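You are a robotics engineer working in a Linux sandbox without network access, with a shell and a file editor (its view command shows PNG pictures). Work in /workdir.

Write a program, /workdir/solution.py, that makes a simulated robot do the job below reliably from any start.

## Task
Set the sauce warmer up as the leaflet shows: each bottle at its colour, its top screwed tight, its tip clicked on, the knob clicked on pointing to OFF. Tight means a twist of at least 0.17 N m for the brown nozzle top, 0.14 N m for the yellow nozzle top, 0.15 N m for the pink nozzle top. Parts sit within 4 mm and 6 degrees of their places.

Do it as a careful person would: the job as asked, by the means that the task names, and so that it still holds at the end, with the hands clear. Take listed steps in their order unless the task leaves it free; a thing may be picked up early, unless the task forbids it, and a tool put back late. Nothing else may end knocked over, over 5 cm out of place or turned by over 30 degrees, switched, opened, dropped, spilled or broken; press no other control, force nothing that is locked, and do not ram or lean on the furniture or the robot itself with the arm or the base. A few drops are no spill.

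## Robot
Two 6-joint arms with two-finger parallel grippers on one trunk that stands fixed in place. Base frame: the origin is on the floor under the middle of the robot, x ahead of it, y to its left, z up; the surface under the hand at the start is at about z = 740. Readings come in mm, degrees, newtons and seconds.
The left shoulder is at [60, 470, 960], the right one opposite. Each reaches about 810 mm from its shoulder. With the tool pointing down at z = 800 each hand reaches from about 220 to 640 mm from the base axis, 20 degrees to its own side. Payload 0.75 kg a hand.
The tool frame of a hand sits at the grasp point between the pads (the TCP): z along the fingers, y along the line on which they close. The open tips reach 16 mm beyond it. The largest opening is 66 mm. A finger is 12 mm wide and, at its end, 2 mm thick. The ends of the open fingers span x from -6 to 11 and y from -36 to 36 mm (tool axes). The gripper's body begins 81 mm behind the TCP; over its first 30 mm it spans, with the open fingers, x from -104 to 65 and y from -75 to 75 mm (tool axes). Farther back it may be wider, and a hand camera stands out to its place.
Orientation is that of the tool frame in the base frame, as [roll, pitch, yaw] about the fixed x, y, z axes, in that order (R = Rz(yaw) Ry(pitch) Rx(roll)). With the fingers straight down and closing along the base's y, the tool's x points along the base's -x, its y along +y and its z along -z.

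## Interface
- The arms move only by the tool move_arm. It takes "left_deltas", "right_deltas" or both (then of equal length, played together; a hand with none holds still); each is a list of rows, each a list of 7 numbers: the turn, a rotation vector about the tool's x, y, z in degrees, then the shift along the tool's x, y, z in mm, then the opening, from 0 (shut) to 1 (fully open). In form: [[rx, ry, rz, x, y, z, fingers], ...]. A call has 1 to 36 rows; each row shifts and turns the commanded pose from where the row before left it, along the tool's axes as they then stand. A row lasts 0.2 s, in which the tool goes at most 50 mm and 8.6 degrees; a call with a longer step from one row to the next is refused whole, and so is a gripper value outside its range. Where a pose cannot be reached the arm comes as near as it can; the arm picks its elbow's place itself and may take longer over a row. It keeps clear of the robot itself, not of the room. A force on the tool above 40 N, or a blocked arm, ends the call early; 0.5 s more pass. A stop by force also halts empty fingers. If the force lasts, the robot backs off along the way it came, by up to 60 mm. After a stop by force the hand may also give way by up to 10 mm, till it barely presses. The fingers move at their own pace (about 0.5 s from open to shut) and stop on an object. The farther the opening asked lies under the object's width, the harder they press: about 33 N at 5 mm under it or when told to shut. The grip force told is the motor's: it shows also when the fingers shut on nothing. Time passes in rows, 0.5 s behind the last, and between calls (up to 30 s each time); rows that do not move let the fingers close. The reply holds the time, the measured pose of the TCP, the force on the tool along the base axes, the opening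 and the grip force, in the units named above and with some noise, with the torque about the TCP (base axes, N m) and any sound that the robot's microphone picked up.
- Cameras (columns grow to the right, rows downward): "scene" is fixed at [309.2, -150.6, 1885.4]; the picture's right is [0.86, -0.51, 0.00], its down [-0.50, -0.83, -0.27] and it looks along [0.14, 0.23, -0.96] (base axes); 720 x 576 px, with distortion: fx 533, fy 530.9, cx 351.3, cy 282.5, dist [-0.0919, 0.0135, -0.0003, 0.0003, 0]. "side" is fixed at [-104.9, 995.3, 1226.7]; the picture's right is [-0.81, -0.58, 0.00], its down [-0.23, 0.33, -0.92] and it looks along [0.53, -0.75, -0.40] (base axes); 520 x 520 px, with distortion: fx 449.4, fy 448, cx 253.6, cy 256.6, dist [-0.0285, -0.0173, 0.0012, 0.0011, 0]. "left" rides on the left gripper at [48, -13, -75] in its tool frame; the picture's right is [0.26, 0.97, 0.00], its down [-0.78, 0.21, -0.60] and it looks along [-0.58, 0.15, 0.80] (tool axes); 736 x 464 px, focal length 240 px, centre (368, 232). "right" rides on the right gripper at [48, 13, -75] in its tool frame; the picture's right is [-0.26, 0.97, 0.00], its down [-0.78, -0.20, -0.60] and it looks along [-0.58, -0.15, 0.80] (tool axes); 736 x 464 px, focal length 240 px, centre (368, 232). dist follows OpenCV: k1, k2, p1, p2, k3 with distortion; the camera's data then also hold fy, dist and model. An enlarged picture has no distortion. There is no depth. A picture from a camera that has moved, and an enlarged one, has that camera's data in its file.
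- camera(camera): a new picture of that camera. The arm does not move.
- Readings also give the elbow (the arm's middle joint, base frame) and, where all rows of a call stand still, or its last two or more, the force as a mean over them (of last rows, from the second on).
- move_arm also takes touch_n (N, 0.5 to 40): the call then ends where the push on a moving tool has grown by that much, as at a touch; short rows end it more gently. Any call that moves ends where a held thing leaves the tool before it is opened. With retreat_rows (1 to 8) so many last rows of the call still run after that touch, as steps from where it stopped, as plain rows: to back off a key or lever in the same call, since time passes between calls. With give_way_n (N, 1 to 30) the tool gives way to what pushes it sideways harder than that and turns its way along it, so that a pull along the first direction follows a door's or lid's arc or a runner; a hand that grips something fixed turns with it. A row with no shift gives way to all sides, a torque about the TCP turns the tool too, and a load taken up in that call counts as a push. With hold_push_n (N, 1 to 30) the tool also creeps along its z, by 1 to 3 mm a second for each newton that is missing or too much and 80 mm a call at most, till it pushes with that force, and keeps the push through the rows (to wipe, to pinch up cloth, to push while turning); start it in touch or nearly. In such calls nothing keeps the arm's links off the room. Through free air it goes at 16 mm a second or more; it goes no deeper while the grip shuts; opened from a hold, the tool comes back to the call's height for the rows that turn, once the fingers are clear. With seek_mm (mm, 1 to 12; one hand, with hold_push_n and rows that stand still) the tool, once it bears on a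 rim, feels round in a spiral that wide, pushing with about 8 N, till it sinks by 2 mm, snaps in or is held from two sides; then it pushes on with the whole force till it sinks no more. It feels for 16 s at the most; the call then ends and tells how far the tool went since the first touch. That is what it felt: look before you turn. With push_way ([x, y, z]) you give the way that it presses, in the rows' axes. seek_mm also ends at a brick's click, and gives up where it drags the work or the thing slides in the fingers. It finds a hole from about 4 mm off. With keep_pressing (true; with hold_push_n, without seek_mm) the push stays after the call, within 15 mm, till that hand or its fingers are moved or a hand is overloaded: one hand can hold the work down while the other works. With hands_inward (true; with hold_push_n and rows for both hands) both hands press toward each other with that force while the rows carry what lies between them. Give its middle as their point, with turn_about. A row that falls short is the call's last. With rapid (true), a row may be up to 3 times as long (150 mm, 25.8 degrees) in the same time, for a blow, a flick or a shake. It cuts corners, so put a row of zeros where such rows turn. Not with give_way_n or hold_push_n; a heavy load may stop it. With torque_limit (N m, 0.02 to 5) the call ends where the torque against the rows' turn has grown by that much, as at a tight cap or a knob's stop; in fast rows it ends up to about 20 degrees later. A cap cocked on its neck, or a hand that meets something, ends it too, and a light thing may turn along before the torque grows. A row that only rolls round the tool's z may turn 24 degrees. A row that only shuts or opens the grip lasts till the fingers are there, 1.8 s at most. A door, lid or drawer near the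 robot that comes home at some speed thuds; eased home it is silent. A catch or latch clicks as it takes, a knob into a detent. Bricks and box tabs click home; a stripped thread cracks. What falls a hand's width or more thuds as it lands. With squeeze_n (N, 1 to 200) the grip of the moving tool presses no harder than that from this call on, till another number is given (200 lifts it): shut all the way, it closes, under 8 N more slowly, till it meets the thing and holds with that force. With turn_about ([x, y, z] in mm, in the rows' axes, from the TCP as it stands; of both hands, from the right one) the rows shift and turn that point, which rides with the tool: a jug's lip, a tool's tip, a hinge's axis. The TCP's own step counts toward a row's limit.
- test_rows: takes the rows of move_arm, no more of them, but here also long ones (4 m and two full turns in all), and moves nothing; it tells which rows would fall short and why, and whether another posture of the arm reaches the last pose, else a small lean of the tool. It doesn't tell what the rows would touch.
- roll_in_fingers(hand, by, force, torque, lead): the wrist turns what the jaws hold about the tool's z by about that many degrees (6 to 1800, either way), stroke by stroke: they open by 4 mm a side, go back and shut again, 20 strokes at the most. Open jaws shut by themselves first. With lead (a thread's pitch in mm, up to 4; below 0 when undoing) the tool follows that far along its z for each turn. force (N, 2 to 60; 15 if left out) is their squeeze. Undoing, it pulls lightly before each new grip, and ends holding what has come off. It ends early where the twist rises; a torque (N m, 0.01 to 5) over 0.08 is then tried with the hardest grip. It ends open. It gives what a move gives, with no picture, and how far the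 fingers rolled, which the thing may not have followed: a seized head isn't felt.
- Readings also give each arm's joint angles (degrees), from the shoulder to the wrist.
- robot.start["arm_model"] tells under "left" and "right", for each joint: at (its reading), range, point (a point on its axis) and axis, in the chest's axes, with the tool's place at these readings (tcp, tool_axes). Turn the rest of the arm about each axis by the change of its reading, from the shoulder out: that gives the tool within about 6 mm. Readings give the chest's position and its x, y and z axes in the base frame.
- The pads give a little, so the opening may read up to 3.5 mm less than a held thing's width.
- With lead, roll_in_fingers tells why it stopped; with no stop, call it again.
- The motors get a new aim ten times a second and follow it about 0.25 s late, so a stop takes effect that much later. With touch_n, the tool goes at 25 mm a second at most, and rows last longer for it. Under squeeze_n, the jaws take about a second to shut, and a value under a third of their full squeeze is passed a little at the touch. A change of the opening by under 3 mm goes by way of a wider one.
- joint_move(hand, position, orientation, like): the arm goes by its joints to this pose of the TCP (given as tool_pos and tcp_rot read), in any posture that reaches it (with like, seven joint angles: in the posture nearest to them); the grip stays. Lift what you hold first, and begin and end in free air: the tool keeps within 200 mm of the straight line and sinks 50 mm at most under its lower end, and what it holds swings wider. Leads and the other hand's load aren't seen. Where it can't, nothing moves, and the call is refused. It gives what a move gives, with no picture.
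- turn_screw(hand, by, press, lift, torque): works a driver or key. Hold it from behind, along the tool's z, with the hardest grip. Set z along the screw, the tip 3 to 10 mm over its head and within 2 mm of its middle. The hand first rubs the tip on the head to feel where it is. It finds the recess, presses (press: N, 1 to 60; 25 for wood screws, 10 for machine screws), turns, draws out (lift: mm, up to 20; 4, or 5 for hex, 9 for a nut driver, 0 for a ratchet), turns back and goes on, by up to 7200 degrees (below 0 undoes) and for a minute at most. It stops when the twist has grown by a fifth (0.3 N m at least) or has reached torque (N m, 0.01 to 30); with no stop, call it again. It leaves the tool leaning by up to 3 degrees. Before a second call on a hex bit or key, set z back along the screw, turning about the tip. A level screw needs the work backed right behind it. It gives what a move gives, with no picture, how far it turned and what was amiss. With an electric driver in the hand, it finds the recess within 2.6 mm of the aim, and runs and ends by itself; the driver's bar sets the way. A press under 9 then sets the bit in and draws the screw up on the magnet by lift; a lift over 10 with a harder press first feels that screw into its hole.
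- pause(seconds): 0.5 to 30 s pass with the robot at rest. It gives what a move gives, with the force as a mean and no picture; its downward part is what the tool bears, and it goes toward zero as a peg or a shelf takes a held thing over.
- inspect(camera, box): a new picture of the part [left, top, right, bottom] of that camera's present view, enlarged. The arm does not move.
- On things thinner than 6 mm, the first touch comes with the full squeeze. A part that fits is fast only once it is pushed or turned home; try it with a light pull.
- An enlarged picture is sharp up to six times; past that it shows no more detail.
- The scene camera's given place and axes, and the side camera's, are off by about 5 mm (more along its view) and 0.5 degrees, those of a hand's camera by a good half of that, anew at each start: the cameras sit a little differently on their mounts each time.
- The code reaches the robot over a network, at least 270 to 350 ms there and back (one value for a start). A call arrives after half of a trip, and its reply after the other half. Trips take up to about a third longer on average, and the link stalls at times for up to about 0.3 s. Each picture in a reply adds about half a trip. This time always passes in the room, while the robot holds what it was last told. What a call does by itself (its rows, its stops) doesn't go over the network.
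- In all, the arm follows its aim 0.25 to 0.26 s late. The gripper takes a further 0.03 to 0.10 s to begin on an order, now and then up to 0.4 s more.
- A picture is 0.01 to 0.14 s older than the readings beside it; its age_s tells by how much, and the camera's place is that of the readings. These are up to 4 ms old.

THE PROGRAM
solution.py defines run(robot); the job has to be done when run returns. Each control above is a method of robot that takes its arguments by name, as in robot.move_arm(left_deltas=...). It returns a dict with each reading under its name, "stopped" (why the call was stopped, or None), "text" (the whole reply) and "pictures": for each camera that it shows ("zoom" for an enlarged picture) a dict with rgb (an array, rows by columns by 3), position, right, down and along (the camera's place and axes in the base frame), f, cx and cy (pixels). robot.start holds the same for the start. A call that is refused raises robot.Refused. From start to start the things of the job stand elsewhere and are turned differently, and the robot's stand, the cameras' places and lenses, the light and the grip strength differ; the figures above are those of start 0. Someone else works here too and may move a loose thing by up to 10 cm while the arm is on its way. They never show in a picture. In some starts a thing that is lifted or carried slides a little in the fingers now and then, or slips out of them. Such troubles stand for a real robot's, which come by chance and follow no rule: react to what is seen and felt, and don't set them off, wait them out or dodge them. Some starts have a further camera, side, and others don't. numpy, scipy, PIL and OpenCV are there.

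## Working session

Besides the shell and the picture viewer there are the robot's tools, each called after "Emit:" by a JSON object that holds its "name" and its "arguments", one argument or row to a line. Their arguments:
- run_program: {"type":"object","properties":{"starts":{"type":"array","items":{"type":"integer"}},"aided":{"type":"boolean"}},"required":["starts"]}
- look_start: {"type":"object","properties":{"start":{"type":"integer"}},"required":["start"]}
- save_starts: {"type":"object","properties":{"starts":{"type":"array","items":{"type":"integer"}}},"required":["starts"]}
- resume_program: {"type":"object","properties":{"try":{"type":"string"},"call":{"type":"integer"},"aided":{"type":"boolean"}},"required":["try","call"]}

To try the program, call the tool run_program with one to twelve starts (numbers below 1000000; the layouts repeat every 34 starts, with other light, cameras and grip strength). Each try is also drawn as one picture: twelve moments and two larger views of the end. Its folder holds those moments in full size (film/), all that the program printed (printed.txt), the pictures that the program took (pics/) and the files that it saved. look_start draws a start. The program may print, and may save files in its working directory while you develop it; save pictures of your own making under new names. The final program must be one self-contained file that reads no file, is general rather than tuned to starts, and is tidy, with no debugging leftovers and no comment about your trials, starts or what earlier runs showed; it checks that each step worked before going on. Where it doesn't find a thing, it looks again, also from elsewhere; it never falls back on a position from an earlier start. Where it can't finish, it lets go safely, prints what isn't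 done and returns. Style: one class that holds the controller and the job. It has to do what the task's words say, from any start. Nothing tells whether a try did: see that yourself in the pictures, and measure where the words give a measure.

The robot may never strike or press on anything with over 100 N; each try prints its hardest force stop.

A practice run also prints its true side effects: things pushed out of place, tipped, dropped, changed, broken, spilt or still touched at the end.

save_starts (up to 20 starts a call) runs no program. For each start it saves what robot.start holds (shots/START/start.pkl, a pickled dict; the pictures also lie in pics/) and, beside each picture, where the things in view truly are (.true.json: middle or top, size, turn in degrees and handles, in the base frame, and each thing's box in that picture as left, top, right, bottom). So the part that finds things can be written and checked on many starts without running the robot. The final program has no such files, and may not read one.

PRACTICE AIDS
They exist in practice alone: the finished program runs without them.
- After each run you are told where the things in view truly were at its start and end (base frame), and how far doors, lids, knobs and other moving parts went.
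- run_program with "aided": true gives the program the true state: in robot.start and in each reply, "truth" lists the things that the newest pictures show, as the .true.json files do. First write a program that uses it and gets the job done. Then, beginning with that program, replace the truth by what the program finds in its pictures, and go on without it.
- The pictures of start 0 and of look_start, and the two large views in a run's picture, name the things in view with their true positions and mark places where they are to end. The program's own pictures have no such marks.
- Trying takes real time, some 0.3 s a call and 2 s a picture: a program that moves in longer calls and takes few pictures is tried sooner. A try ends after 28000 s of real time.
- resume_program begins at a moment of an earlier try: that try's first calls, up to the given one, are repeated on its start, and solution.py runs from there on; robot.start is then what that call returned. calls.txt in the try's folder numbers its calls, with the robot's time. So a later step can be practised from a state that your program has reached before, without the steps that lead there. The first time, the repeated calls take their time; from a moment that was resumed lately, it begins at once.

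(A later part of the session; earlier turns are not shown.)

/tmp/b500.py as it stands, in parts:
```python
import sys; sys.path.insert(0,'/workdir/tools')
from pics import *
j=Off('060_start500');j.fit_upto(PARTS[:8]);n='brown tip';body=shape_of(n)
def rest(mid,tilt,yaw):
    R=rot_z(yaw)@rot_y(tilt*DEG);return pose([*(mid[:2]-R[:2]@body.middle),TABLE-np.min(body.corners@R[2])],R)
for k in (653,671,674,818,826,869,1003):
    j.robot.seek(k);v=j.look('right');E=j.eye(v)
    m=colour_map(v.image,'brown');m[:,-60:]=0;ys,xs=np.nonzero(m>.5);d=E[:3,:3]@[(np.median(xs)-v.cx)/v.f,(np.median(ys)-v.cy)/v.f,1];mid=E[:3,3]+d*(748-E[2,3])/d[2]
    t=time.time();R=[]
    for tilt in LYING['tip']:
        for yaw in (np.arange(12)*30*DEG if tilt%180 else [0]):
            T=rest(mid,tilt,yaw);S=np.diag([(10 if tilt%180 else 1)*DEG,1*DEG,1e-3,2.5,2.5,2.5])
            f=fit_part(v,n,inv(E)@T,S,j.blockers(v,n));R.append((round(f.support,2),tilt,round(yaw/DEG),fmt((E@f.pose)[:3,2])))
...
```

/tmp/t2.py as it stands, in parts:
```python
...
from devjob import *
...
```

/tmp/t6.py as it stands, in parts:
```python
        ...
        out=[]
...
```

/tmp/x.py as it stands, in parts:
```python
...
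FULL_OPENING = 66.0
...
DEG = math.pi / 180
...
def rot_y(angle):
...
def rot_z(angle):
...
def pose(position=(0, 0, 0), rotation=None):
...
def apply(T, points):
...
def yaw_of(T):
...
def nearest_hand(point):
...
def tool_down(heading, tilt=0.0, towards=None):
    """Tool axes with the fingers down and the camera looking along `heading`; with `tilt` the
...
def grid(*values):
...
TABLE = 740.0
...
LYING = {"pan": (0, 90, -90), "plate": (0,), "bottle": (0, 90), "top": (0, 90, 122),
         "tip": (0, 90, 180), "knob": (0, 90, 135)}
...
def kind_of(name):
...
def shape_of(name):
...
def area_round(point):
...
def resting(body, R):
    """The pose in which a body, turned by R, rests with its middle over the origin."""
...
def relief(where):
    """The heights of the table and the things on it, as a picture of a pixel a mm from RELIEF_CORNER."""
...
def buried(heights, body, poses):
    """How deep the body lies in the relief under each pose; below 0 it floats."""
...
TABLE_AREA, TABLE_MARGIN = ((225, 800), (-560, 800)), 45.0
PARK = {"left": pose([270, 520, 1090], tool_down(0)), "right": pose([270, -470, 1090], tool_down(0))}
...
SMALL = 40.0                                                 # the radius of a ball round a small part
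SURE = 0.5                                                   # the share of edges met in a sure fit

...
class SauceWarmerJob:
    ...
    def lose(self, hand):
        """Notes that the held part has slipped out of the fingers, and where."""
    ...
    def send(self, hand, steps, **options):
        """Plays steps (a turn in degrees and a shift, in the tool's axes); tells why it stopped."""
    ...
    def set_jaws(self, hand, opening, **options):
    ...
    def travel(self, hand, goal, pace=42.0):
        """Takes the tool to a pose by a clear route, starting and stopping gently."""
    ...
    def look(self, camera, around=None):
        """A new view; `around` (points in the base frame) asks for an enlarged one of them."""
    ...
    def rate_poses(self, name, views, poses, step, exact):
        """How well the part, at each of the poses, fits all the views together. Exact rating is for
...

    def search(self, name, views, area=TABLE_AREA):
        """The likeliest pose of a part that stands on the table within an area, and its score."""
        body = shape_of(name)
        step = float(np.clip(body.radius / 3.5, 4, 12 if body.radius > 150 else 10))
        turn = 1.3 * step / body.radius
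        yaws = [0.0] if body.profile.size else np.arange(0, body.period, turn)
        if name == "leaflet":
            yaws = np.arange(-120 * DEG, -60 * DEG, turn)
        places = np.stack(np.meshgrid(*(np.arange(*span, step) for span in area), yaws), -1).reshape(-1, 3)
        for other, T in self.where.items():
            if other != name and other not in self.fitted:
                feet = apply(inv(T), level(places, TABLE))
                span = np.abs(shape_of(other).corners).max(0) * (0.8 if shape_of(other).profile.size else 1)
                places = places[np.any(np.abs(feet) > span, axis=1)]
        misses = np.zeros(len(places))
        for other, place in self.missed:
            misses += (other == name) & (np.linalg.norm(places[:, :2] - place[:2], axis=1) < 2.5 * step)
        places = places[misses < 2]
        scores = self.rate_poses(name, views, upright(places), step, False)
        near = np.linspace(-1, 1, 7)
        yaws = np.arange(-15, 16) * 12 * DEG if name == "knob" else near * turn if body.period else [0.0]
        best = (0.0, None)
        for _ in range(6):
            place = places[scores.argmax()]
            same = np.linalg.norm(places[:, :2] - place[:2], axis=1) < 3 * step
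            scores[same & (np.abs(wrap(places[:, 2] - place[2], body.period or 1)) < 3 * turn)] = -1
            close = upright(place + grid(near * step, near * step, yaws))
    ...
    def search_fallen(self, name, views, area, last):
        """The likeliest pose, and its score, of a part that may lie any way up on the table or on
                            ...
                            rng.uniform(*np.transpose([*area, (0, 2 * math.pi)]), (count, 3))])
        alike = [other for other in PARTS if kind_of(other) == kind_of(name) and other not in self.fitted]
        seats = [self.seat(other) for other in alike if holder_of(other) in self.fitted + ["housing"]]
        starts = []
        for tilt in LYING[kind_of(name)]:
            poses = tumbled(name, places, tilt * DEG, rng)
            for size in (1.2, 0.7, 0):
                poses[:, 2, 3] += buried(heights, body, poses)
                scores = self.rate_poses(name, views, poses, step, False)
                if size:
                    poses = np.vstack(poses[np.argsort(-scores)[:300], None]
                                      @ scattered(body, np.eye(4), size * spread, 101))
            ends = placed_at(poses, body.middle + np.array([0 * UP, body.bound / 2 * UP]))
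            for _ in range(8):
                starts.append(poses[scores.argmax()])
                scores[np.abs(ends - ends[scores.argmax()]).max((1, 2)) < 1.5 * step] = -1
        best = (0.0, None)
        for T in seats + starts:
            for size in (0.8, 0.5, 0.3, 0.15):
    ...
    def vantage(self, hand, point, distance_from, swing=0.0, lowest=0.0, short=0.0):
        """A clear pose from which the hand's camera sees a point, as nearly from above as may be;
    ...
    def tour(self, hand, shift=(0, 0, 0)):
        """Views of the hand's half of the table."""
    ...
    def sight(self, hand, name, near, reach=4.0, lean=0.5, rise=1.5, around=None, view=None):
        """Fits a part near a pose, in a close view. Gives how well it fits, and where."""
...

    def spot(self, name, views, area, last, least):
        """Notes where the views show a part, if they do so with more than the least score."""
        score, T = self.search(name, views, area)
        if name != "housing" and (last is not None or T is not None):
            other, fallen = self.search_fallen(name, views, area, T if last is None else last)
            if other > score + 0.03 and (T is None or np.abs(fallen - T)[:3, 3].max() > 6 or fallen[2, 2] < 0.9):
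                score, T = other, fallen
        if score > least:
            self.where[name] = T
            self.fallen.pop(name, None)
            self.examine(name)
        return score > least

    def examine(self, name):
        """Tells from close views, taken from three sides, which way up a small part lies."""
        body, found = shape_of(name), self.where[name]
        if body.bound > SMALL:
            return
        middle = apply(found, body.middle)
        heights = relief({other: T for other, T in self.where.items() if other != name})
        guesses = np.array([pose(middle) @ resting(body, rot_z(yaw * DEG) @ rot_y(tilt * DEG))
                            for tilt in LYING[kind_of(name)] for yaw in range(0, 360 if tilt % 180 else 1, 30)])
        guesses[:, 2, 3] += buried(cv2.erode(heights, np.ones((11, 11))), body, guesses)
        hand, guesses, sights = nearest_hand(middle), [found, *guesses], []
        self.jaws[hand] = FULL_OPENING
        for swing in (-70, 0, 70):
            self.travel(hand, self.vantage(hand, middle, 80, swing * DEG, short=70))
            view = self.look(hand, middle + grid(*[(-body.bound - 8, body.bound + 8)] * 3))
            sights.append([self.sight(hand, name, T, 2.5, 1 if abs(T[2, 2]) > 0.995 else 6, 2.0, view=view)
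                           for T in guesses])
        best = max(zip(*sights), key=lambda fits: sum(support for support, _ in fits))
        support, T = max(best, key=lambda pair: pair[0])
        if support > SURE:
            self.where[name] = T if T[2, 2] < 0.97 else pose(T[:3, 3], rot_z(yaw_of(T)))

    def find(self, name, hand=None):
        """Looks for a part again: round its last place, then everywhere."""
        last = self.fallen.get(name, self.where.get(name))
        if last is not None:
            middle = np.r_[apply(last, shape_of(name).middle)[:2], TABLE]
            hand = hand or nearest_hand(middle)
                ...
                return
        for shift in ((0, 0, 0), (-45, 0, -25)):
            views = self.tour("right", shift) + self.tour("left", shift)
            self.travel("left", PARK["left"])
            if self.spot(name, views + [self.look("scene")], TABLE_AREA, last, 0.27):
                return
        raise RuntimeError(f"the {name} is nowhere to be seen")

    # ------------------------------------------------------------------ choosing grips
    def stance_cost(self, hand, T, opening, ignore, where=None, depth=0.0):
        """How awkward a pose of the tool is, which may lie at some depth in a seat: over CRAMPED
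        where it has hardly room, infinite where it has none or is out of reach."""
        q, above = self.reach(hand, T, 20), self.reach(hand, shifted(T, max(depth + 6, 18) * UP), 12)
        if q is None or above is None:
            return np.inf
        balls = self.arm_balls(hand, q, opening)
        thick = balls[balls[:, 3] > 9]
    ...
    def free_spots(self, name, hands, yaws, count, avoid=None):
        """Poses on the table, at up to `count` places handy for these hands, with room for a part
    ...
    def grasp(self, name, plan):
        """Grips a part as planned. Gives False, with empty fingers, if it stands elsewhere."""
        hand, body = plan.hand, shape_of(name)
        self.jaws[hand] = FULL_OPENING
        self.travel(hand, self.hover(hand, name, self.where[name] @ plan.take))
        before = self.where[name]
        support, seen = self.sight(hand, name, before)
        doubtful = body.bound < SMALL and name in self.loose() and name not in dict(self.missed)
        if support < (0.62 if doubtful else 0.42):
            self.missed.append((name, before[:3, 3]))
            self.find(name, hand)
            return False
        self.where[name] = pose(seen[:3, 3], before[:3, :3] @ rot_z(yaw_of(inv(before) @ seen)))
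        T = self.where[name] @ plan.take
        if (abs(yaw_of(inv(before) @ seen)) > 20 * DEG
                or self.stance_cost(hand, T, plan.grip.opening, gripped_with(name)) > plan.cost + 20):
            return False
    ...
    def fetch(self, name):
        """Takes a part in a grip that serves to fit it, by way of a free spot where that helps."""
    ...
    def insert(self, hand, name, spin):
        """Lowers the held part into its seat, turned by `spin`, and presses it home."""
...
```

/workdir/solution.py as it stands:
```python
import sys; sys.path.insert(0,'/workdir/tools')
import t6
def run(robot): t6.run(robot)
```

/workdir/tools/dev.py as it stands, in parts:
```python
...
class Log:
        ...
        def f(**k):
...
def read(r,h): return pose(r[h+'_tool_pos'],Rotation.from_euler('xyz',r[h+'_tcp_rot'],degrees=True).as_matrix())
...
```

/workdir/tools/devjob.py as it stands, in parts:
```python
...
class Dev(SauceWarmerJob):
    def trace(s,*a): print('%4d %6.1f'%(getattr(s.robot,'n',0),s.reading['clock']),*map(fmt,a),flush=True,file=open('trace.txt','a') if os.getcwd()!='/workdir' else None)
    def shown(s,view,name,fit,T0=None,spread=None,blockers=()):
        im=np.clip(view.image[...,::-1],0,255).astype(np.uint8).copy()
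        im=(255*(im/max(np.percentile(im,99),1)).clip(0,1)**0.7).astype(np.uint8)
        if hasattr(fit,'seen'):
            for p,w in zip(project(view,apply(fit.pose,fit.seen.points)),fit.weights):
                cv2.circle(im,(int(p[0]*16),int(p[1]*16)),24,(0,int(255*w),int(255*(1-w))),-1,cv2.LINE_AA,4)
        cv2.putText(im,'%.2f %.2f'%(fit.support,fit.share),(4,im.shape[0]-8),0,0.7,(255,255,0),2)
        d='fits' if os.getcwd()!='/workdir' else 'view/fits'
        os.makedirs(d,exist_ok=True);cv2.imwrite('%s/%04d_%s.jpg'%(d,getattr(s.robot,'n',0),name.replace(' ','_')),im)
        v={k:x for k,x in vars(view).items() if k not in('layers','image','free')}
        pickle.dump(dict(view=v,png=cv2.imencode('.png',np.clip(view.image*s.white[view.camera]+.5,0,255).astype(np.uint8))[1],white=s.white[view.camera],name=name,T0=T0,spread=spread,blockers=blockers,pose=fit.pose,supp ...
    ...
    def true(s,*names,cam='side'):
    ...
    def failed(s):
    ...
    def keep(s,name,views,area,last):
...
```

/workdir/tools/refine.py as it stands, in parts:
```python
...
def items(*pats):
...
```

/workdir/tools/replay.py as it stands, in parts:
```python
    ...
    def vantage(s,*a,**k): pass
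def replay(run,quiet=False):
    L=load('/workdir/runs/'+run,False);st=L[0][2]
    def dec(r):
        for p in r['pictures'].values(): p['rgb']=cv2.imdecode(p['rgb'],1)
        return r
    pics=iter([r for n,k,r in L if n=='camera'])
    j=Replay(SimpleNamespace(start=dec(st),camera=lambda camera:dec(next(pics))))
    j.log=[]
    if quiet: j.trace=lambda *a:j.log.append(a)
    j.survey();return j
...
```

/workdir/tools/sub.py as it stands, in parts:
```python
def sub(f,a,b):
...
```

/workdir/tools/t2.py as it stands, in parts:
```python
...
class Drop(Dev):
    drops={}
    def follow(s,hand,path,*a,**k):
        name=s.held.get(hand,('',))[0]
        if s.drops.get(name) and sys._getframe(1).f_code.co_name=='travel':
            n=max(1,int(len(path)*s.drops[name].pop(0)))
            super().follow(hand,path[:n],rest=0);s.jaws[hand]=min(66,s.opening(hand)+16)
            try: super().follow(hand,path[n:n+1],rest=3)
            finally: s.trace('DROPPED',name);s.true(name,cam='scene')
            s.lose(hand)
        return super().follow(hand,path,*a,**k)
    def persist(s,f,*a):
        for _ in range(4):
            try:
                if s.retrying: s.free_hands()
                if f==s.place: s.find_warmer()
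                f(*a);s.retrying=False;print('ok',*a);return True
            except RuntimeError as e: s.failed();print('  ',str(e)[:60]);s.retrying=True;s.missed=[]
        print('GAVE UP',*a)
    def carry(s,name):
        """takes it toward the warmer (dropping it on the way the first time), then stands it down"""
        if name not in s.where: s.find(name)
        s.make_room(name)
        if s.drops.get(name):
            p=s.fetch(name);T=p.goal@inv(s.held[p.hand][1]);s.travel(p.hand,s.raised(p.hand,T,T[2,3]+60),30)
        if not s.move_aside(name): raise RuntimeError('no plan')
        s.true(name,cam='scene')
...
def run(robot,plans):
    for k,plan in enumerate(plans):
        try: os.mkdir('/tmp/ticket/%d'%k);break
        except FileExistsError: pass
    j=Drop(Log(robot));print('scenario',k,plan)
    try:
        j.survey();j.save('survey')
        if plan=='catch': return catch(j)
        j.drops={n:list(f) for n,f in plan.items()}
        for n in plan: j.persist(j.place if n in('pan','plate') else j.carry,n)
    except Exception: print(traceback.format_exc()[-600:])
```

```bash
cd /workdir; cat > /tmp/e1.py <<'EOF'
import sys; sys.path.insert(0,'/workdir/tools')
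from sub import sub
s=open('/workdir/src/g_hand.py').read()
a=s.index('    def spot(self');b=s.index('    # ------------------------------------------------------------------ choosing grips')
new='''    def spot(self, name, views, area, last, least):
        """Poses at which the views show a part with more than the least score, the likelier first."""
        self.keep(name, views, area, last)  #DEV
        score, T = self.search(name, views, area)
        found = [(score, T)]
        if name != "housing" and (last is not None or T is not None):
            other, fallen = self.search_fallen(name, views, area, T if last is None else last)
            if other > least and (T is None or np.abs(fallen - T)[:3, 3].max() > 6 or fallen[2, 2] < 0.9):
                found.insert(0 if other > score + 0.03 else 1, (other, fallen))
        return [T for score, T in found if score > least]

    def candidates(self, name, hand):
        """Looks round a part's last place, then everywhere, and yields poses that it may have."""
        last = self.fallen.get(name, self.where.get(name))
        if last is not None:
            middle = np.r_[apply(last, shape_of(name).middle)[:2], TABLE]
            hand = hand or nearest_hand(middle)
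            self.jaws[hand], views = FULL_OPENING, []
            for swing in (-70, 0, 70):
                lowest = 1020 if name in self.fallen or shape_of(name).bound > SMALL else 900
                self.travel(hand, self.vantage(hand, middle, 190, swing * DEG, lowest, 50))
                views.append(self.look(hand))
            yield from self.spot(name, views, area_round(middle), last, 0.36)
        for shift in ((0, 0, 0), (-45, 0, -25)):
            views = self.tour("right", shift) + self.tour("left", shift)
            self.travel("left", PARK["left"])
            yield from self.spot(name, views + [self.look("scene")], TABLE_AREA, last, 0.27)

    def examine(self, name, found):
        """Tells from close views, taken from three sides, how surely a small part is where it was
        found, and which way up it lies."""
        body = shape_of(name)
        middle = apply(found, body.middle)
        heights = relief({other: T for other, T in self.where.items() if other != name})
        guesses = np.array([pose(middle) @ resting(body, rot_z(yaw * DEG) @ rot_y(tilt * DEG))
                            for tilt in LYING[kind_of(name)] for yaw in range(0, 360 if tilt % 180 else 1, 30)])
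        guesses[:, 2, 3] += buried(cv2.erode(heights, np.ones((11, 11))), body, guesses)
        hand, guesses, sights = nearest_hand(middle), [found, *guesses], []
        self.jaws[hand] = FULL_OPENING
        for swing in (-70, 0, 70):
            self.travel(hand, self.vantage(hand, middle, 80, swing * DEG, short=70))
            view = self.look(hand, middle + grid(*[(-body.bound - 8, body.bound + 8)] * 3))
            self.quiet = True  #DEV
            sights.append([self.sight(hand, name, T, 2.5, 1 if abs(T[2, 2]) > 0.995 else 6, 2.0, view=view)
                           for T in guesses])
            self.quiet = False  #DEV
        best = max(zip(*sights), key=lambda fits: sum(support for support, _ in fits))
        support, T = max(best, key=lambda pair: pair[0])
        self.trace("examined", name, found, np.array([[f[0] for f in fits] for fits in sights]).mean(0), np.array([f[0] for f in best]), T, T[:3, 2])  #DEV
        self.sight(hand, name, T, 2.5, 1, 2.0, view=view); self.true(name, cam=hand)  #DEV
        return support, T if T[2, 2] < 0.97 else pose(T[:3, 3], rot_z(yaw_of(T)))

    def find(self, name, hand=None):
        """Looks for a part again until it is seen beyond doubt, else settles for the best sighting."""
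        best = (SURE, None)
        for T in self.candidates(name, hand):
            seen = self.examine(name, T) if shape_of(name).bound < SMALL else (1.0, T)
            best = max(best, seen, key=lambda pair: pair[0])
            if best[0] > BEYOND_DOUBT:
                break
            self.missed += [(name, T[:3, 3])] * 2
        if best[1] is None:
            raise RuntimeError(f"the {name} is nowhere to be seen")
        self.where[name] = best[1]
        self.fallen.pop(name, None)

'''
open('/workdir/src/g_hand.py','w').write(s[:a]+new+s[b:])
sub('g','if support < (0.62 if doubtful else 0.42):','if support < (BEYOND_DOUBT if doubtful else 0.42):')
sub('e','SURE = 0.5                                                   # the share of edges met in a sure fit','SURE, BEYOND_DOUBT = 0.5, 0.64                               # the share of edges met in such a fit')
sub('f','''        misses = np.zeros(len(places))
        for other, place in self.missed:
            misses += (other == name) & (np.linalg.norm(places[:, :2] - place[:2], axis=1) < 2.5 * step)
        places = places[misses < 2]
''','''        places = places[self.worth_a_look(name, places, 2.5 * step)]
''')
sub('f','''    def search(self, name, views''','''    def worth_a_look(self, name, places, within):
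        """Which places aren't near where the part has twice been looked for in vain."""
        misses = np.zeros(len(places))
        for other, place in self.missed:
            misses += (other == name) & (np.linalg.norm(places[:, :2] - place[:2], axis=1) < within)
        return misses < 2

    def search(self, name, views''')
sub('f','''                scores = self.rate_poses(name, views, poses, step, False)
                if size:''','''                scores = self.rate_poses(name, views, poses, step, False)
                scores *= self.worth_a_look(name, poses[:, :3, 3], 35 * (body.bound < SMALL))
                if size:''')
s=open('/workdir/tools/devjob.py').read()
s=s.replace("    def trace(s,*a): print(","    quiet=False\n    def trace(s,*a): s.quiet or print(").replace("blockers=()):\n        im=","blockers=()):\n        if s.quiet: return\n        im=")
open('/workdir/tools/devjob.py','w').write(s)
EOF
python3 /tmp/e1.py; python3 tools/build.py /tmp/x.py
grep -h "measure .* \(tip\|top\) \|measure knob" runs/05[6789]_*/trace.txt | python3 -c "
import sys,re,numpy as np,collections
D=collections.defaultdict(list)
for l in sys.stdin:
    m=re.search(r'measure (.*?) (\d\.\d\d) (\d\.\d\d) <(\S+) (\S+) (\S+)',l)
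    if m and float(m[6])<750: D[m[1]].append(float(m[2]))
for k,v in D.items(): print(k,len(v),np.percentile(v,[2,5,10,25,50,75]).round(2))
"; timeout 100 python3 /tmp/b500.py | cut -c1-250
```

```text
2324 lines; longest 117
brown top 19 [0.25 0.58 0.66 0.72 0.75 0.78]
yellow top 31 [0.4  0.68 0.72 0.75 0.78 0.81]
pink top 34 [0.66 0.68 0.68 0.72 0.75 0.77]
brown tip 30 [0.68 0.7  0.72 0.76 0.79 0.81]
yellow tip 24 [0.76 0.79 0.81 0.83 0.86 0.88]
pink tip 20 [0.76 0.76 0.77 0.78 0.8  0.84]
knob 19 [0.62 0.65 0.67 0.7  0.73 0.76]
653 [337.3 -220.9 748.0] 5.5s up 0.73 down 0.53 lying [np.float64(0.39), np.float64(0.32), np.float64(0.27), np.float64(0.31), np.float64(0.26), np.float64(0.31), np.float64(0.39), np.float64(0.29), np.float64(0.24), np.float64(0.29), np.float64(0.25
671 [296.9 -247.5 748.0] 5.3s up 0.22 down 0.3 lying [np.float64(0.29), np.float64(0.75), np.float64(0.75), np.float64(0.31), np.float64(0.32), np.float64(0.24), np.float64(0.3), np.float64(0.38), np.float64(0.37), np.float64(0.31), np.float64(0.32),
674 [291.9 -251.4 748.0] 5.0s up 0.39 down 0.34 lying [np.float64(0.36), np.float64(0.86), np.float64(0.86), np.float64(0.31), np.float64(0.25), np.float64(0.27), np.float64(0.31), np.float64(0.52), np.float64(0.52), np.float64(0.3), np.float64(0.27)
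818 [299.6 -254.8 748.0] 4.9s up 0.4 down 0.36 lying [np.float64(0.3), np.float64(0.78), np.float64(0.77), np.float64(0.31), np.float64(0.33), np.float64(0.23), np.float64(0.28), np.float64(0.45), np.float64(0.44), np.float64(0.29), np.float64(0.31),
826 [300.7 -253.9 748.0] 5.2s up 0.36 down 0.33 lying [np.float64(0.38), np.float64(0.77), np.float64(0.78), np.float64(0.34), np.float64(0.27), np.float64(0.37), np.float64(0.36), np.float64(0.71), np.float64(0.72), np.float64(0.35), np.float64(0.37
869 [300.8 -253.9 748.0] 5.3s up 0.32 down 0.31 lying [np.float64(0.38), np.float64(0.78), np.float64(0.8), np.float64(0.28), np.float64(0.3), np.float64(0.3), np.float64(0.37), np.float64(0.71), np.float64(0.69), np.float64(0.34), np.float64(0.36), 
1003 [300.3 -254.2 748.0] 5.0s up 0.41 down 0.32 lying [np.float64(0.35), np.float64(0.86), np.float64(0.84), np.float64(0.28), np.float64(0.31), np.float64(0.3), np.float64(0.35), np.float64(0.5), np.float64(0.51), np.float64(0.3), np.float64(0.27),
```

```bash
cd /workdir; python3 - <<'EOF'
s=open('tools/t2.py').read()
if 'born' not in s:
    s=s.replace("    drops={}\n","    drops={};born=time.time();limit=620\n    def send(s,*a,**k):\n        if time.time()-s.born>s.limit: raise KeyError('time')\n        return super().send(*a,**k)\n").replace("j=Drop(Log(robot));","j=Drop(Log(robot));j.born=time.time();").replace("[-600:]","[-200:]")
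open('tools/t2.py','w').write(s)
EOF
rm -rf /tmp/ticket; mkdir /tmp/ticket
printf "import sys; sys.path.insert(0,'/workdir/tools')\nimport t2\ndef run(robot): t2.run(robot,[{'brown tip':[0.3],'yellow tip':[0.35]},{'pink tip':[0.3],'yellow tip':[0.25]},{'yellow tip':[0.4],'brown tip':[0.25]},{'knob':[0.35],'pink tip':[0.4]}])\n" > solution.py
```

```text
(no output)
```

Emit:
{"name": "run_program", "arguments": {
  "starts": [600,601,602,603],
  "aided": true
}}

```text
start 600: the program ran to its end; ended at 330 s after 136 calls; force stops 0; side effects: none; picture: runs/062_start600/film.png
truly, at the start (base frame, mm): warmer housing middle [517.0, 212.0, 788.0], turned -92.0 degrees; water pan middle [617.0, 582.0, 782.0], turned -100.0 degrees; bottle plate middle [432.0, 509.0, 757.0], turned -90.0 degrees; brown squeeze bottle middle [618.0, -241.0, 814.0], turned 77.0 degrees; yellow squeeze bottle middle [564.0, -21.0, 814.0], turned -31.0 degrees; pink squeeze bottle middle [580.0, -160.0, 814.0], turned 174.0 degrees; brown nozzle top middle [396.0, 35.0, 761.0], turned 42.0 degrees; brown tip cap middle [342.0, 70.0, 749.0], turned -107.0 degrees; yellow nozzle top middle [357.0, -163.0, 761.0], turned 140.0 degrees; yellow tip cap middle [349.0, -74.0, 749.0], turned 173.0 degrees; pink nozzle top middle [410.0, -269.0, 761.0], turned -144.0 degrees; pink tip cap middle [540.0, -244.0, 749.0], turned -129.0 degrees; thermostat knob middle [387.0, 232.0, 753.0], turned -171.0 degrees; leaflet middle [729.0, 104.0, 873.0], turned -89.0 degrees
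truly, at the end (base frame, mm): warmer housing middle [517.0, 212.0, 788.0], turned -92.0 degrees; water pan middle [617.0, 582.0, 782.0], turned -100.0 degrees; bottle plate middle [432.0, 509.0, 757.0], turned -90.0 degrees; brown squeeze bottle middle [618.0, -241.0, 814.0], turned 77.0 degrees; yellow squeeze bottle middle [564.0, -21.0, 814.0], turned -31.0 degrees; pink squeeze bottle middle [580.0, -160.0, 814.0], turned 174.0 degrees; brown nozzle top middle [394.0, 132.0, 761.0], turned 42.0 degrees; brown tip cap middle [280.0, 263.0, 749.0], turned -77.0 degrees; yellow nozzle top middle [357.0, -163.0, 761.0], turned 140.0 degrees; yellow tip cap middle [282.0, 63.0, 749.0], turned -163.0 degrees; pink nozzle top middle [410.0, -269.0, 761.0], turned -144.0 degrees; pink tip cap middle [540.0, -244.0, 749.0], turned -129.0 degrees; thermostat knob middle [387.0, 232.0, 753.0], turned -171.0 degrees
scenario 2 {'yellow tip': [0.4], 'brown tip': [0.25]}
   the yellow tip slipped out of the left hand
ok yellow tip
   the brown tip slipped out of the left hand
ok brown tip

start 601: the program ran to its end; ended at 457 s after 179 calls; force stops 0; side effects: none; picture: runs/062_start601/film.png
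truly, at the start (base frame, mm): warmer housing middle [471.0, 103.0, 788.0], turned -92.0 degrees; water pan middle [685.0, 528.0, 782.0], turned 95.0 degrees; bottle plate middle [435.0, 424.0, 757.0], turned -110.0 degrees; brown squeeze bottle middle [543.0, -253.0, 814.0], turned -109.0 degrees; yellow squeeze bottle middle [541.0, -144.0, 814.0], turned -43.0 degrees; pink squeeze bottle middle [687.0, -207.0, 814.0], turned -126.0 degrees; brown nozzle top middle [376.0, -119.0, 761.0], turned 97.0 degrees; brown tip cap middle [570.0, -40.0, 749.0], turned 22.0 degrees; yellow nozzle top middle [347.0, -57.0, 761.0], turned -86.0 degrees; yellow tip cap middle [681.0, -294.0, 749.0], turned 152.0 degrees; pink nozzle top middle [356.0, -233.0, 761.0], turned 126.0 degrees; pink tip cap middle [363.0, 116.0, 749.0], turned -62.0 degrees; thermostat knob middle [279.0, 0.0, 753.0], turned 114.0 degrees; leaflet middle [709.0, 140.0, 873.0], turned -88.0 degrees
truly, at the end (base frame, mm): warmer housing middle [483.0, 131.0, 788.0], turned -92.0 degrees; water pan middle [685.0, 528.0, 782.0], turned 95.0 degrees; bottle plate middle [435.0, 424.0, 757.0], turned -110.0 degrees; brown squeeze bottle middle [279.0, 82.0, 814.0], turned -77.0 degrees; yellow squeeze bottle middle [280.0, -58.0, 814.0], turned -39.0 degrees; pink squeeze bottle middle [687.0, -207.0, 814.0], turned -126.0 degrees; brown nozzle top middle [376.0, -119.0, 761.0], turned 97.0 degrees; brown tip cap middle [570.0, -40.0, 749.0], turned 22.0 degrees; yellow nozzle top middle [347.0, -57.0, 761.0], turned -86.0 degrees; yellow tip cap middle [506.0, -236.0, 749.0], turned -161.0 degrees; pink nozzle top middle [356.0, -233.0, 761.0], turned 126.0 degrees; pink tip cap middle [363.0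, 116.0, 749.0], turned -62.0 degrees; thermostat knob middle [279.0, 0.0, 753.0], turned 114.0 degrees; leaflet middle [709.0, 140.0, 873.0], turned -88.0 degrees
scenario 0 {'brown tip': [0.3], 'yellow tip': [0.35]}
   no hand can get at the brown tip or its place
   no hand can get at the brown tip or its place
   no hand can get at the brown tip or its place
   no hand can get at the brown tip or its place
GAVE UP brown tip
   the yellow tip slipped out of the right hand
ok yellow tip

start 602: the program ran to its end; ended at 384 s after 165 calls; force stops 0; side effects: none; picture: runs/062_start602/film.png
truly, at the start (base frame, mm): warmer housing middle [416.0, 220.0, 788.0], turned -90.0 degrees; water pan middle [585.0, 565.0, 782.0], turned -47.0 degrees; bottle plate middle [338.0, 517.0, 757.0], turned -54.0 degrees; brown squeeze bottle middle [689.0, -191.0, 814.0], turned -93.0 degrees; yellow squeeze bottle middle [521.0, -1.0, 814.0], turned -61.0 degrees; pink squeeze bottle middle [590.0, -118.0, 814.0], turned -102.0 degrees; brown nozzle top middle [411.0, -46.0, 761.0], turned -147.0 degrees; brown tip cap middle [340.0, -162.0, 749.0], turned 172.0 degrees; yellow nozzle top middle [290.0, -130.0, 761.0], turned 164.0 degrees; yellow tip cap middle [513.0, 88.0, 749.0], turned 35.0 degrees; pink nozzle top middle [512.0, -254.0, 761.0], turned 158.0 degrees; pink tip cap middle [337.0, 19.0, 749.0], turned 139.0 degrees; thermostat knob middle [281.0, -5.0, 753.0], turned 17.0 degrees
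truly, at the end (base frame, mm): warmer housing middle [416.0, 220.0, 788.0], turned -90.0 degrees; water pan middle [585.0, 565.0, 782.0], turned -47.0 degrees; bottle plate middle [338.0, 517.0, 757.0], turned -54.0 degrees; brown squeeze bottle middle [689.0, -191.0, 814.0], turned -93.0 degrees; yellow squeeze bottle middle [502.0, 480.0, 814.0], turned -16.0 degrees; pink squeeze bottle middle [590.0, -118.0, 814.0], turned -102.0 degrees; brown nozzle top middle [411.0, -46.0, 761.0], turned -147.0 degrees; brown tip cap middle [340.0, -162.0, 749.0], turned 172.0 degrees; yellow nozzle top middle [290.0, -130.0, 761.0], turned 164.0 degrees; yellow tip cap middle [378.0, 640.0, 749.0], turned 44.0 degrees; pink nozzle top middle [512.0, -254.0, 761.0], turned 158.0 degrees; pink tip cap middle [357.0, 0.0, 749.0], turned 94.0 degrees; thermostat knob middle [281.0, -5.0, 753.0], turned 17.0 degrees; crepe pan middle [340.0, 1055.0, 752.0], turned -90.0 degrees; wind guard middle [520.0, 1065.0, 766.0], turned -90.0 degrees
scenario 1 {'pink tip': [0.3], 'yellow tip': [0.25]}
   the pink tip slipped out of the left hand
ok pink tip
   the yellow tip slipped out of the left hand
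ok yellow tip

start 603: the program ran to its end; ended at 414 s after 133 calls; force stops 0; side effects: none; picture: runs/062_start603/film.png
truly, at the start (base frame, mm): warmer housing middle [514.0, 217.0, 788.0], turned -88.0 degrees; water pan middle [671.0, 511.0, 782.0], turned -169.0 degrees; bottle plate middle [442.0, 565.0, 757.0], turned -66.0 degrees; brown squeeze bottle middle [516.0, -225.0, 814.0], turned -177.0 degrees; yellow squeeze bottle middle [568.0, -21.0, 814.0], turned 134.0 degrees; pink squeeze bottle middle [555.0, -131.0, 814.0], turned -141.0 degrees; brown nozzle top middle [390.0, 87.0, 761.0], turned -28.0 degrees; brown tip cap middle [259.0, -38.0, 749.0], turned 29.0 degrees; yellow nozzle top middle [377.0, -42.0, 761.0], turned -45.0 degrees; yellow tip cap middle [557.0, -288.0, 749.0], turned 15.0 degrees; pink nozzle top middle [400.0, -289.0, 761.0], turned -142.0 degrees; pink tip cap middle [403.0, -200.0, 749.0], turned 66.0 degrees; thermostat knob middle [316.0, 28.0, 753.0], turned -113.0 degrees; leaflet middle [721.0, 174.0, 873.0], turned -89.0 degrees
truly, at the end (base frame, mm): warmer housing middle [514.0, 217.0, 788.0], turned -88.0 degrees; water pan middle [671.0, 511.0, 782.0], turned -169.0 degrees; bottle plate middle [442.0, 565.0, 757.0], turned -66.0 degrees; brown squeeze bottle middle [516.0, -225.0, 814.0], turned -177.0 degrees; yellow squeeze bottle middle [568.0, -21.0, 814.0], turned 134.0 degrees; pink squeeze bottle middle [555.0, -131.0, 814.0], turned -141.0 degrees; brown nozzle top middle [390.0, 87.0, 761.0], turned -28.0 degrees; brown tip cap middle [259.0, -38.0, 749.0], turned 29.0 degrees; yellow nozzle top middle [377.0, -42.0, 761.0], turned -45.0 degrees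; yellow tip cap middle [557.0, -288.0, 749.0], turned 15.0 degrees; pink nozzle top middle [400.0, -289.0, 761.0], turned -142.0 degrees; pink tip cap middle [280.0, 39.0, 749.0], turned 21.0 degrees; thermostat knob middle [293.0, 137.0, 753.0], turned 180.0 degrees
scenario 3 {'knob': [0.35], 'pink tip': [0.4]}
   the knob slipped out of the left hand
ok knob
   the pink tip slipped out of the right hand
ok pink tip
```

```bash
cd /workdir; for s in 600 601 602 603; do echo == $s; grep "search\|examined\|TRUE\|DROPPED\|plan \|aside" runs/062_start$s/trace.txt | awk '$2>95' | cut -c1-280 | head -32; done
```

```text
== 600
  52  136.2 DROPPED yellow tip
  53  136.2       TRUE yellow tip [453.0, 27.0, 749.0] y-177.0 t0
  63  154.1       TRUE yellow tip [453.0, 27.0, 749.0] y-177.0 t0
  63  154.1 search yellow tip 0.64 <451.4 22.6 740.0 y0.0 t0.0>
  63  154.1 search fallen yellow tip 0.70 <454.2 21.6 738.3 y51.7 t10.8>
  69  178.1 examined yellow tip <451.4 22.6 740.0 y0.0 t0.0> [0.42 0.43 0.21 0.26 0.21 0.24 0.16 0.19 0.17 0.23 0.21 0.16 0.23 0.18 0.26] [0.00 0.68 0.60] <452.9 22.0 738.8 y0.0 t0.3> [-0.00 0.00 1.00]
  70  178.1       TRUE yellow tip [453.0, 27.0, 749.0] y-177.0 t0
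  70  178.1 aside yellow tip 5.51 right <-0.4 -1.6 23.4 y-105.0 t16.0> <279.7 60.0 740.0 y15.0 t0.0>
  90  223.2       TRUE yellow tip [282.0, 63.0, 749.0] y-163.0 t0
  90  223.2 plan brown tip 0.66 left True <1.7 -1.0 21.7 y150.0 t0.0> <525.6 309.7 937.6 y13.0 t0.0>
 100  246.0 DROPPED brown tip
 101  246.0       TRUE brown tip [358.0, 77.0, 749.0] y-107.0 t0
 111  264.1       TRUE brown tip [358.0, 77.0, 749.0] y-107.0 t0
 111  264.1 search brown tip 0.67 <356.9 73.6 740.0 y0.0 t0.0>
 111  264.1 search fallen brown tip 0.70 <358.4 71.4 737.4 y-92.9 t8.0>
 117  293.2 examined brown tip <356.9 73.6 740.0 y0.0 t0.0> [0.72 0.72 0.29 0.33 0.25 0.30 0.31 0.18 0.30 0.24 0.25 0.27 0.34 0.20 0.35] [0.72 0.74 0.72] <358.7 72.1 738.4 y-0.0 t0.3> [0.00 0.00 1.00]
 118  293.2       TRUE brown tip [358.0, 77.0, 749.0] y-107.0 t0
 118  293.2 aside brown tip 2.65 left <1.0 -1.7 21.7 y120.0 t0.0> <279.7 260.0 740.0 y30.0 t0.0>
 136  329.2       TRUE brown tip [280.0, 263.0, 749.0] y-77.0 t0
== 601
  61  158.8 aside brown bottle 2.93 right <-0.6 -0.4 115.1 y-150.0 t12.0> <280.6 80.0 740.0 y30.0 t0.0>
  78  195.1 plan brown tip inf
  88  213.8       TRUE brown tip [570.0, -40.0, 749.0] y22.0 t0
  88  213.8 search brown tip 0.58 <568.3 -43.3 740.0 y0.0 t0.0>
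  88  213.8 search fallen brown tip 0.63 <571.8 -39.7 737.6 y-93.8 t16.4>
  94  238.1 examined brown tip <568.3 -43.3 740.0 y0.0 t0.0> [0.49 0.49 0.19 0.23 0.22 0.25 0.23 0.16 0.20 0.24 0.22 0.28 0.24 0.16 0.25] [0.00 0.72 0.75] <569.2 -40.6 739.2 y0.0 t0.1> [-0.00 0.00 1.00]
  95  238.1       TRUE brown tip [570.0, -40.0, 749.0] y22.0 t0
  95  238.1 plan brown tip inf
 105  263.3       TRUE brown tip [570.0, -40.0, 749.0] y22.0 t0
 105  263.3 search brown tip 0.62 <568.5 -44.0 740.0 y0.0 t0.0>
 105  263.3 search fallen brown tip 0.65 <571.7 -39.9 737.9 y159.3 t15.2>
 111  287.4 examined brown tip <568.5 -44.0 740.0 y0.0 t0.0> [0.49 0.49 0.19 0.22 0.24 0.24 0.21 0.16 0.22 0.23 0.21 0.25 0.22 0.17 0.28] [0.00 0.73 0.73] <569.2 -40.7 739.5 y0.0 t0.2> [-0.00 0.00 1.00]
 112  287.4       TRUE brown tip [570.0, -40.0, 749.0] y22.0 t0
 112  287.4 plan brown tip inf
 122  313.1       TRUE brown tip [570.0, -40.0, 749.0] y22.0 t0
 122  313.1 search brown tip 0.62 <568.6 -42.7 740.0 y0.0 t0.0>
 122  313.1 search fallen brown tip 0.65 <572.4 -38.6 738.3 y19.5 t24.3>
 128  337.4 examined brown tip <568.6 -42.7 740.0 y0.0 t0.0> [0.49 0.49 0.18 0.23 0.23 0.24 0.24 0.16 0.19 0.22 0.21 0.26 0.22 0.16 0.26] [0.00 0.73 0.74] <569.2 -40.4 739.3 y0.0 t0.1> [-0.00 0.00 1.00]
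 129  337.4       TRUE brown tip [570.0, -40.0, 749.0] y22.0 t0
 129  337.4 plan brown tip inf
 132  348.9 plan yellow tip 27.64 right True <-4.2 -7.2 21.6 y-120.0 t48.0> <476.1 133.6 937.6 y-2.1 t0.0>
 143  371.0 DROPPED yellow tip
 144  371.0       TRUE yellow tip [675.0, -249.0, 749.0] y153.0 t0
 154  390.4       TRUE yellow tip [675.0, -249.0, 749.0] y153.0 t0
 154  390.4 search yellow tip 0.70 <672.6 -250.7 740.0 y0.0 t0.0>
 154  390.4 search fallen yellow tip 0.74 <676.1 -251.0 738.5 y13.3 t11.5>
 160  420.0 examined yellow tip <672.6 -250.7 740.0 y0.0 t0.0> [0.77 0.77 0.37 0.35 0.43 0.35 0.32 0.47 0.40 0.40 0.46 0.37 0.36 0.39 0.49] [0.75 0.74 0.81] <673.3 -249.8 739.5 y0.0 t0.3> [-0.00 0.00 1.00]
 161  420.0       TRUE yellow tip [675.0, -249.0, 749.0] y153.0 t0
 161  420.0 aside yellow tip 36.15 right <-3.2 -5.6 23.5 y-120.0 t38.0> <501.5 -240.0 740.0 y45.0 t0.0>
 179  456.0       TRUE yellow tip [506.0, -236.0, 749.0] y-161.0 t0
== 602
  50  132.7 DROPPED pink tip
  51  132.7       TRUE pink tip [355.0, 40.0, 749.0] y124.0 t0
  61  152.7       TRUE pink tip [355.0, 40.0, 749.0] y124.0 t0
  61  152.7 search pink tip 0.69 <354.1 39.7 740.0 y0.0 t0.0>
  61  152.7 search fallen pink tip 0.71 <354.8 39.2 737.5 y-4.7 t4.7>
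  67  176.4 examined pink tip <354.1 39.7 740.0 y0.0 t0.0> [0.51 0.51 0.17 0.27 0.18 0.18 0.26 0.18 0.21 0.29 0.17 0.20 0.25 0.17 0.28] [0.00 0.76 0.77] <354.0 39.9 739.6 y0.0 t0.2> [-0.00 0.00 1.00]
  68  176.4       TRUE pink tip [355.0, 40.0, 749.0] y124.0 t0
  68  176.4 aside pink tip 5.00 right <-0.1 -0.3 22.9 y-105.0 t10.0> <353.8 -0.0 740.0 y-30.0 t0.0>
  91  224.1       TRUE pink tip [357.0, 0.0, 749.0] y94.0 t0
  91  224.1 aside yellow bottle 4.73 left <-3.4 3.4 115.8 y135.0 t30.0> <492.9 480.0 740.0 y45.0 t0.0>
 109  264.6 plan yellow tip 4.12 left True <2.0 0.0 21.7 y180.0 t0.0> <418.0 252.7 937.6 y-29.6 t0.0>
 121  285.3 DROPPED yellow tip
 122  285.3       TRUE yellow tip [515.0, 110.0, 749.0] y30.0 t0
 132  303.9       TRUE yellow tip [515.0, 110.0, 749.0] y30.0 t0
 132  303.9 search yellow tip 0.67 <511.9 110.5 740.0 y0.0 t0.0>
 132  303.9 search fallen yellow tip 0.70 <514.8 107.8 736.2 y-164.8 t12.7>
 138  332.2 examined yellow tip <511.9 110.5 740.0 y0.0 t0.0> [0.44 0.44 0.12 0.28 0.27 0.33 0.25 0.21 0.27 0.23 0.23 0.31 0.26 0.23 0.28] [0.72 0.00 0.59] <512.6 109.9 738.8 y-0.0 t0.4> [0.00 0.01 1.00]
 139  332.2       TRUE yellow tip [515.0, 110.0, 749.0] y30.0 t0
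 139  332.2 aside yellow tip 5.87 left <2.0 0.0 21.7 y180.0 t0.0> <373.8 640.0 740.0 y15.0 t0.0>
 165  383.2       TRUE yellow tip [378.0, 640.0, 749.0] y44.0 t0
== 603
  51  134.9 DROPPED knob
  52  134.9       TRUE knob [339.0, 31.0, 753.0] y-110.0 t0
  62  154.0       TRUE knob [339.0, 31.0, 753.0] y-110.0 t0
  62  154.0 search knob 0.60 <342.9 33.4 740.0 y-108.0 t0.0>
  62  154.0 search fallen knob 0.62 <342.2 35.9 764.8 y51.3 t10.2>
  68  233.2 examined knob <342.9 33.4 740.0 y-108.0 t0.0> [0.63 0.46 0.29 0.25 0.24 0.22 0.25 0.24 0.21 0.25 0.27 0.25 0.26 0.29 0.32 0.28 0.34 0.27 0.23 0.21 0.22 0.25 0.29 0.27 0.29 0.30] [0.60 0.66 0.62] <342.4 33.2 739.1 y-109.0 t0.9> [-0.00 -0.02 1.00]
  69  233.2       TRUE knob [339.0, 31.0, 753.0] y-110.0 t0
  69  233.2 aside knob 7.48 left <0.0 2.0 30.7 y-90.0 t0.0> <293.8 140.0 740.0 y180.0 t0.0>
  87  307.0       TRUE knob [293.0, 137.0, 753.0] y180.0 t0
  87  307.0 plan pink tip 2.34 right False <1.7 1.0 21.7 y-150.0 t0.0> <283.8 40.0 740.0 y-0.0 t0.0>
  97  329.6 DROPPED pink tip
  98  329.6       TRUE pink tip [382.0, -117.0, 749.0] y66.0 t0
 108  347.4       TRUE pink tip [382.0, -117.0, 749.0] y66.0 t0
 108  347.4 search pink tip 0.69 <386.0 -115.1 740.0 y0.0 t0.0>
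 108  347.4 search fallen pink tip 0.70 <386.3 -115.5 741.2 y-152.4 t2.4>
 114  376.1 examined pink tip <386.0 -115.1 740.0 y0.0 t0.0> [0.77 0.77 0.26 0.35 0.27 0.27 0.29 0.33 0.26 0.27 0.31 0.26 0.29 0.36 0.37] [0.76 0.76 0.80] <386.4 -113.4 739.2 y0.0 t0.2> [0.00 -0.00 1.00]
 115  376.1       TRUE pink tip [382.0, -117.0, 749.0] y66.0 t0
 115  376.1 aside pink tip 3.06 right <0.5 1.9 21.7 y-105.0 t0.0> <283.8 40.0 740.0 y-45.0 t0.0>
 133  413.0       TRUE pink tip [280.0, 39.0, 749.0] y21.0 t0
```

```bash
cd /workdir; python3 - <<'EOF'
s=open('tools/t2.py').read()
s=s.replace("""        if s.drops.get(name):
""","""        if s.drops.get(name) and s.drops[name][0]>1:
            swing=s.drops.pop(name)[0];p=s.fetch(name);h=p.hand;at=s.free_spots(name,[h],np.zeros(1),1)[0][:3,3]+(40,0,45)
            out=math.atan2(*(at-SHOULDER[h])[1::-1]);g=s.held[h][1]
            Ts=[pose(at,tool_down(out+swing*DEG,t*DEG)) for t in (60,50,45,40,-50,-40,-30)]
            T=min((T for T in Ts if s.stance_cost(h,T,40,(name,))<50),key=lambda T:(T@g)[2,2])
            s.travel(h,T,30);s.set_jaws(h,50);s.trace('DROPPED',name);s.true(name,cam=h);s.lose(h)
        if s.drops.get(name):
""",1)
s=s.replace("except RuntimeError as e: s.failed()","except (RuntimeError,ValueError) as e: s.failed()")
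open('tools/t2.py','w').write(s)
EOF
rm -rf /tmp/ticket; mkdir /tmp/ticket
printf "import sys; sys.path.insert(0,'/workdir/tools')\nimport t2\ndef run(robot): t2.run(robot,[{'brown tip':[360],'yellow tip':[60]},{'pink tip':[300],'brown tip':[30]},{'pink tip':[90],'brown tip':[330]},{'brown tip':[270],'pink tip':[360]}])\n" > solution.py
```

```text
(no output)
```

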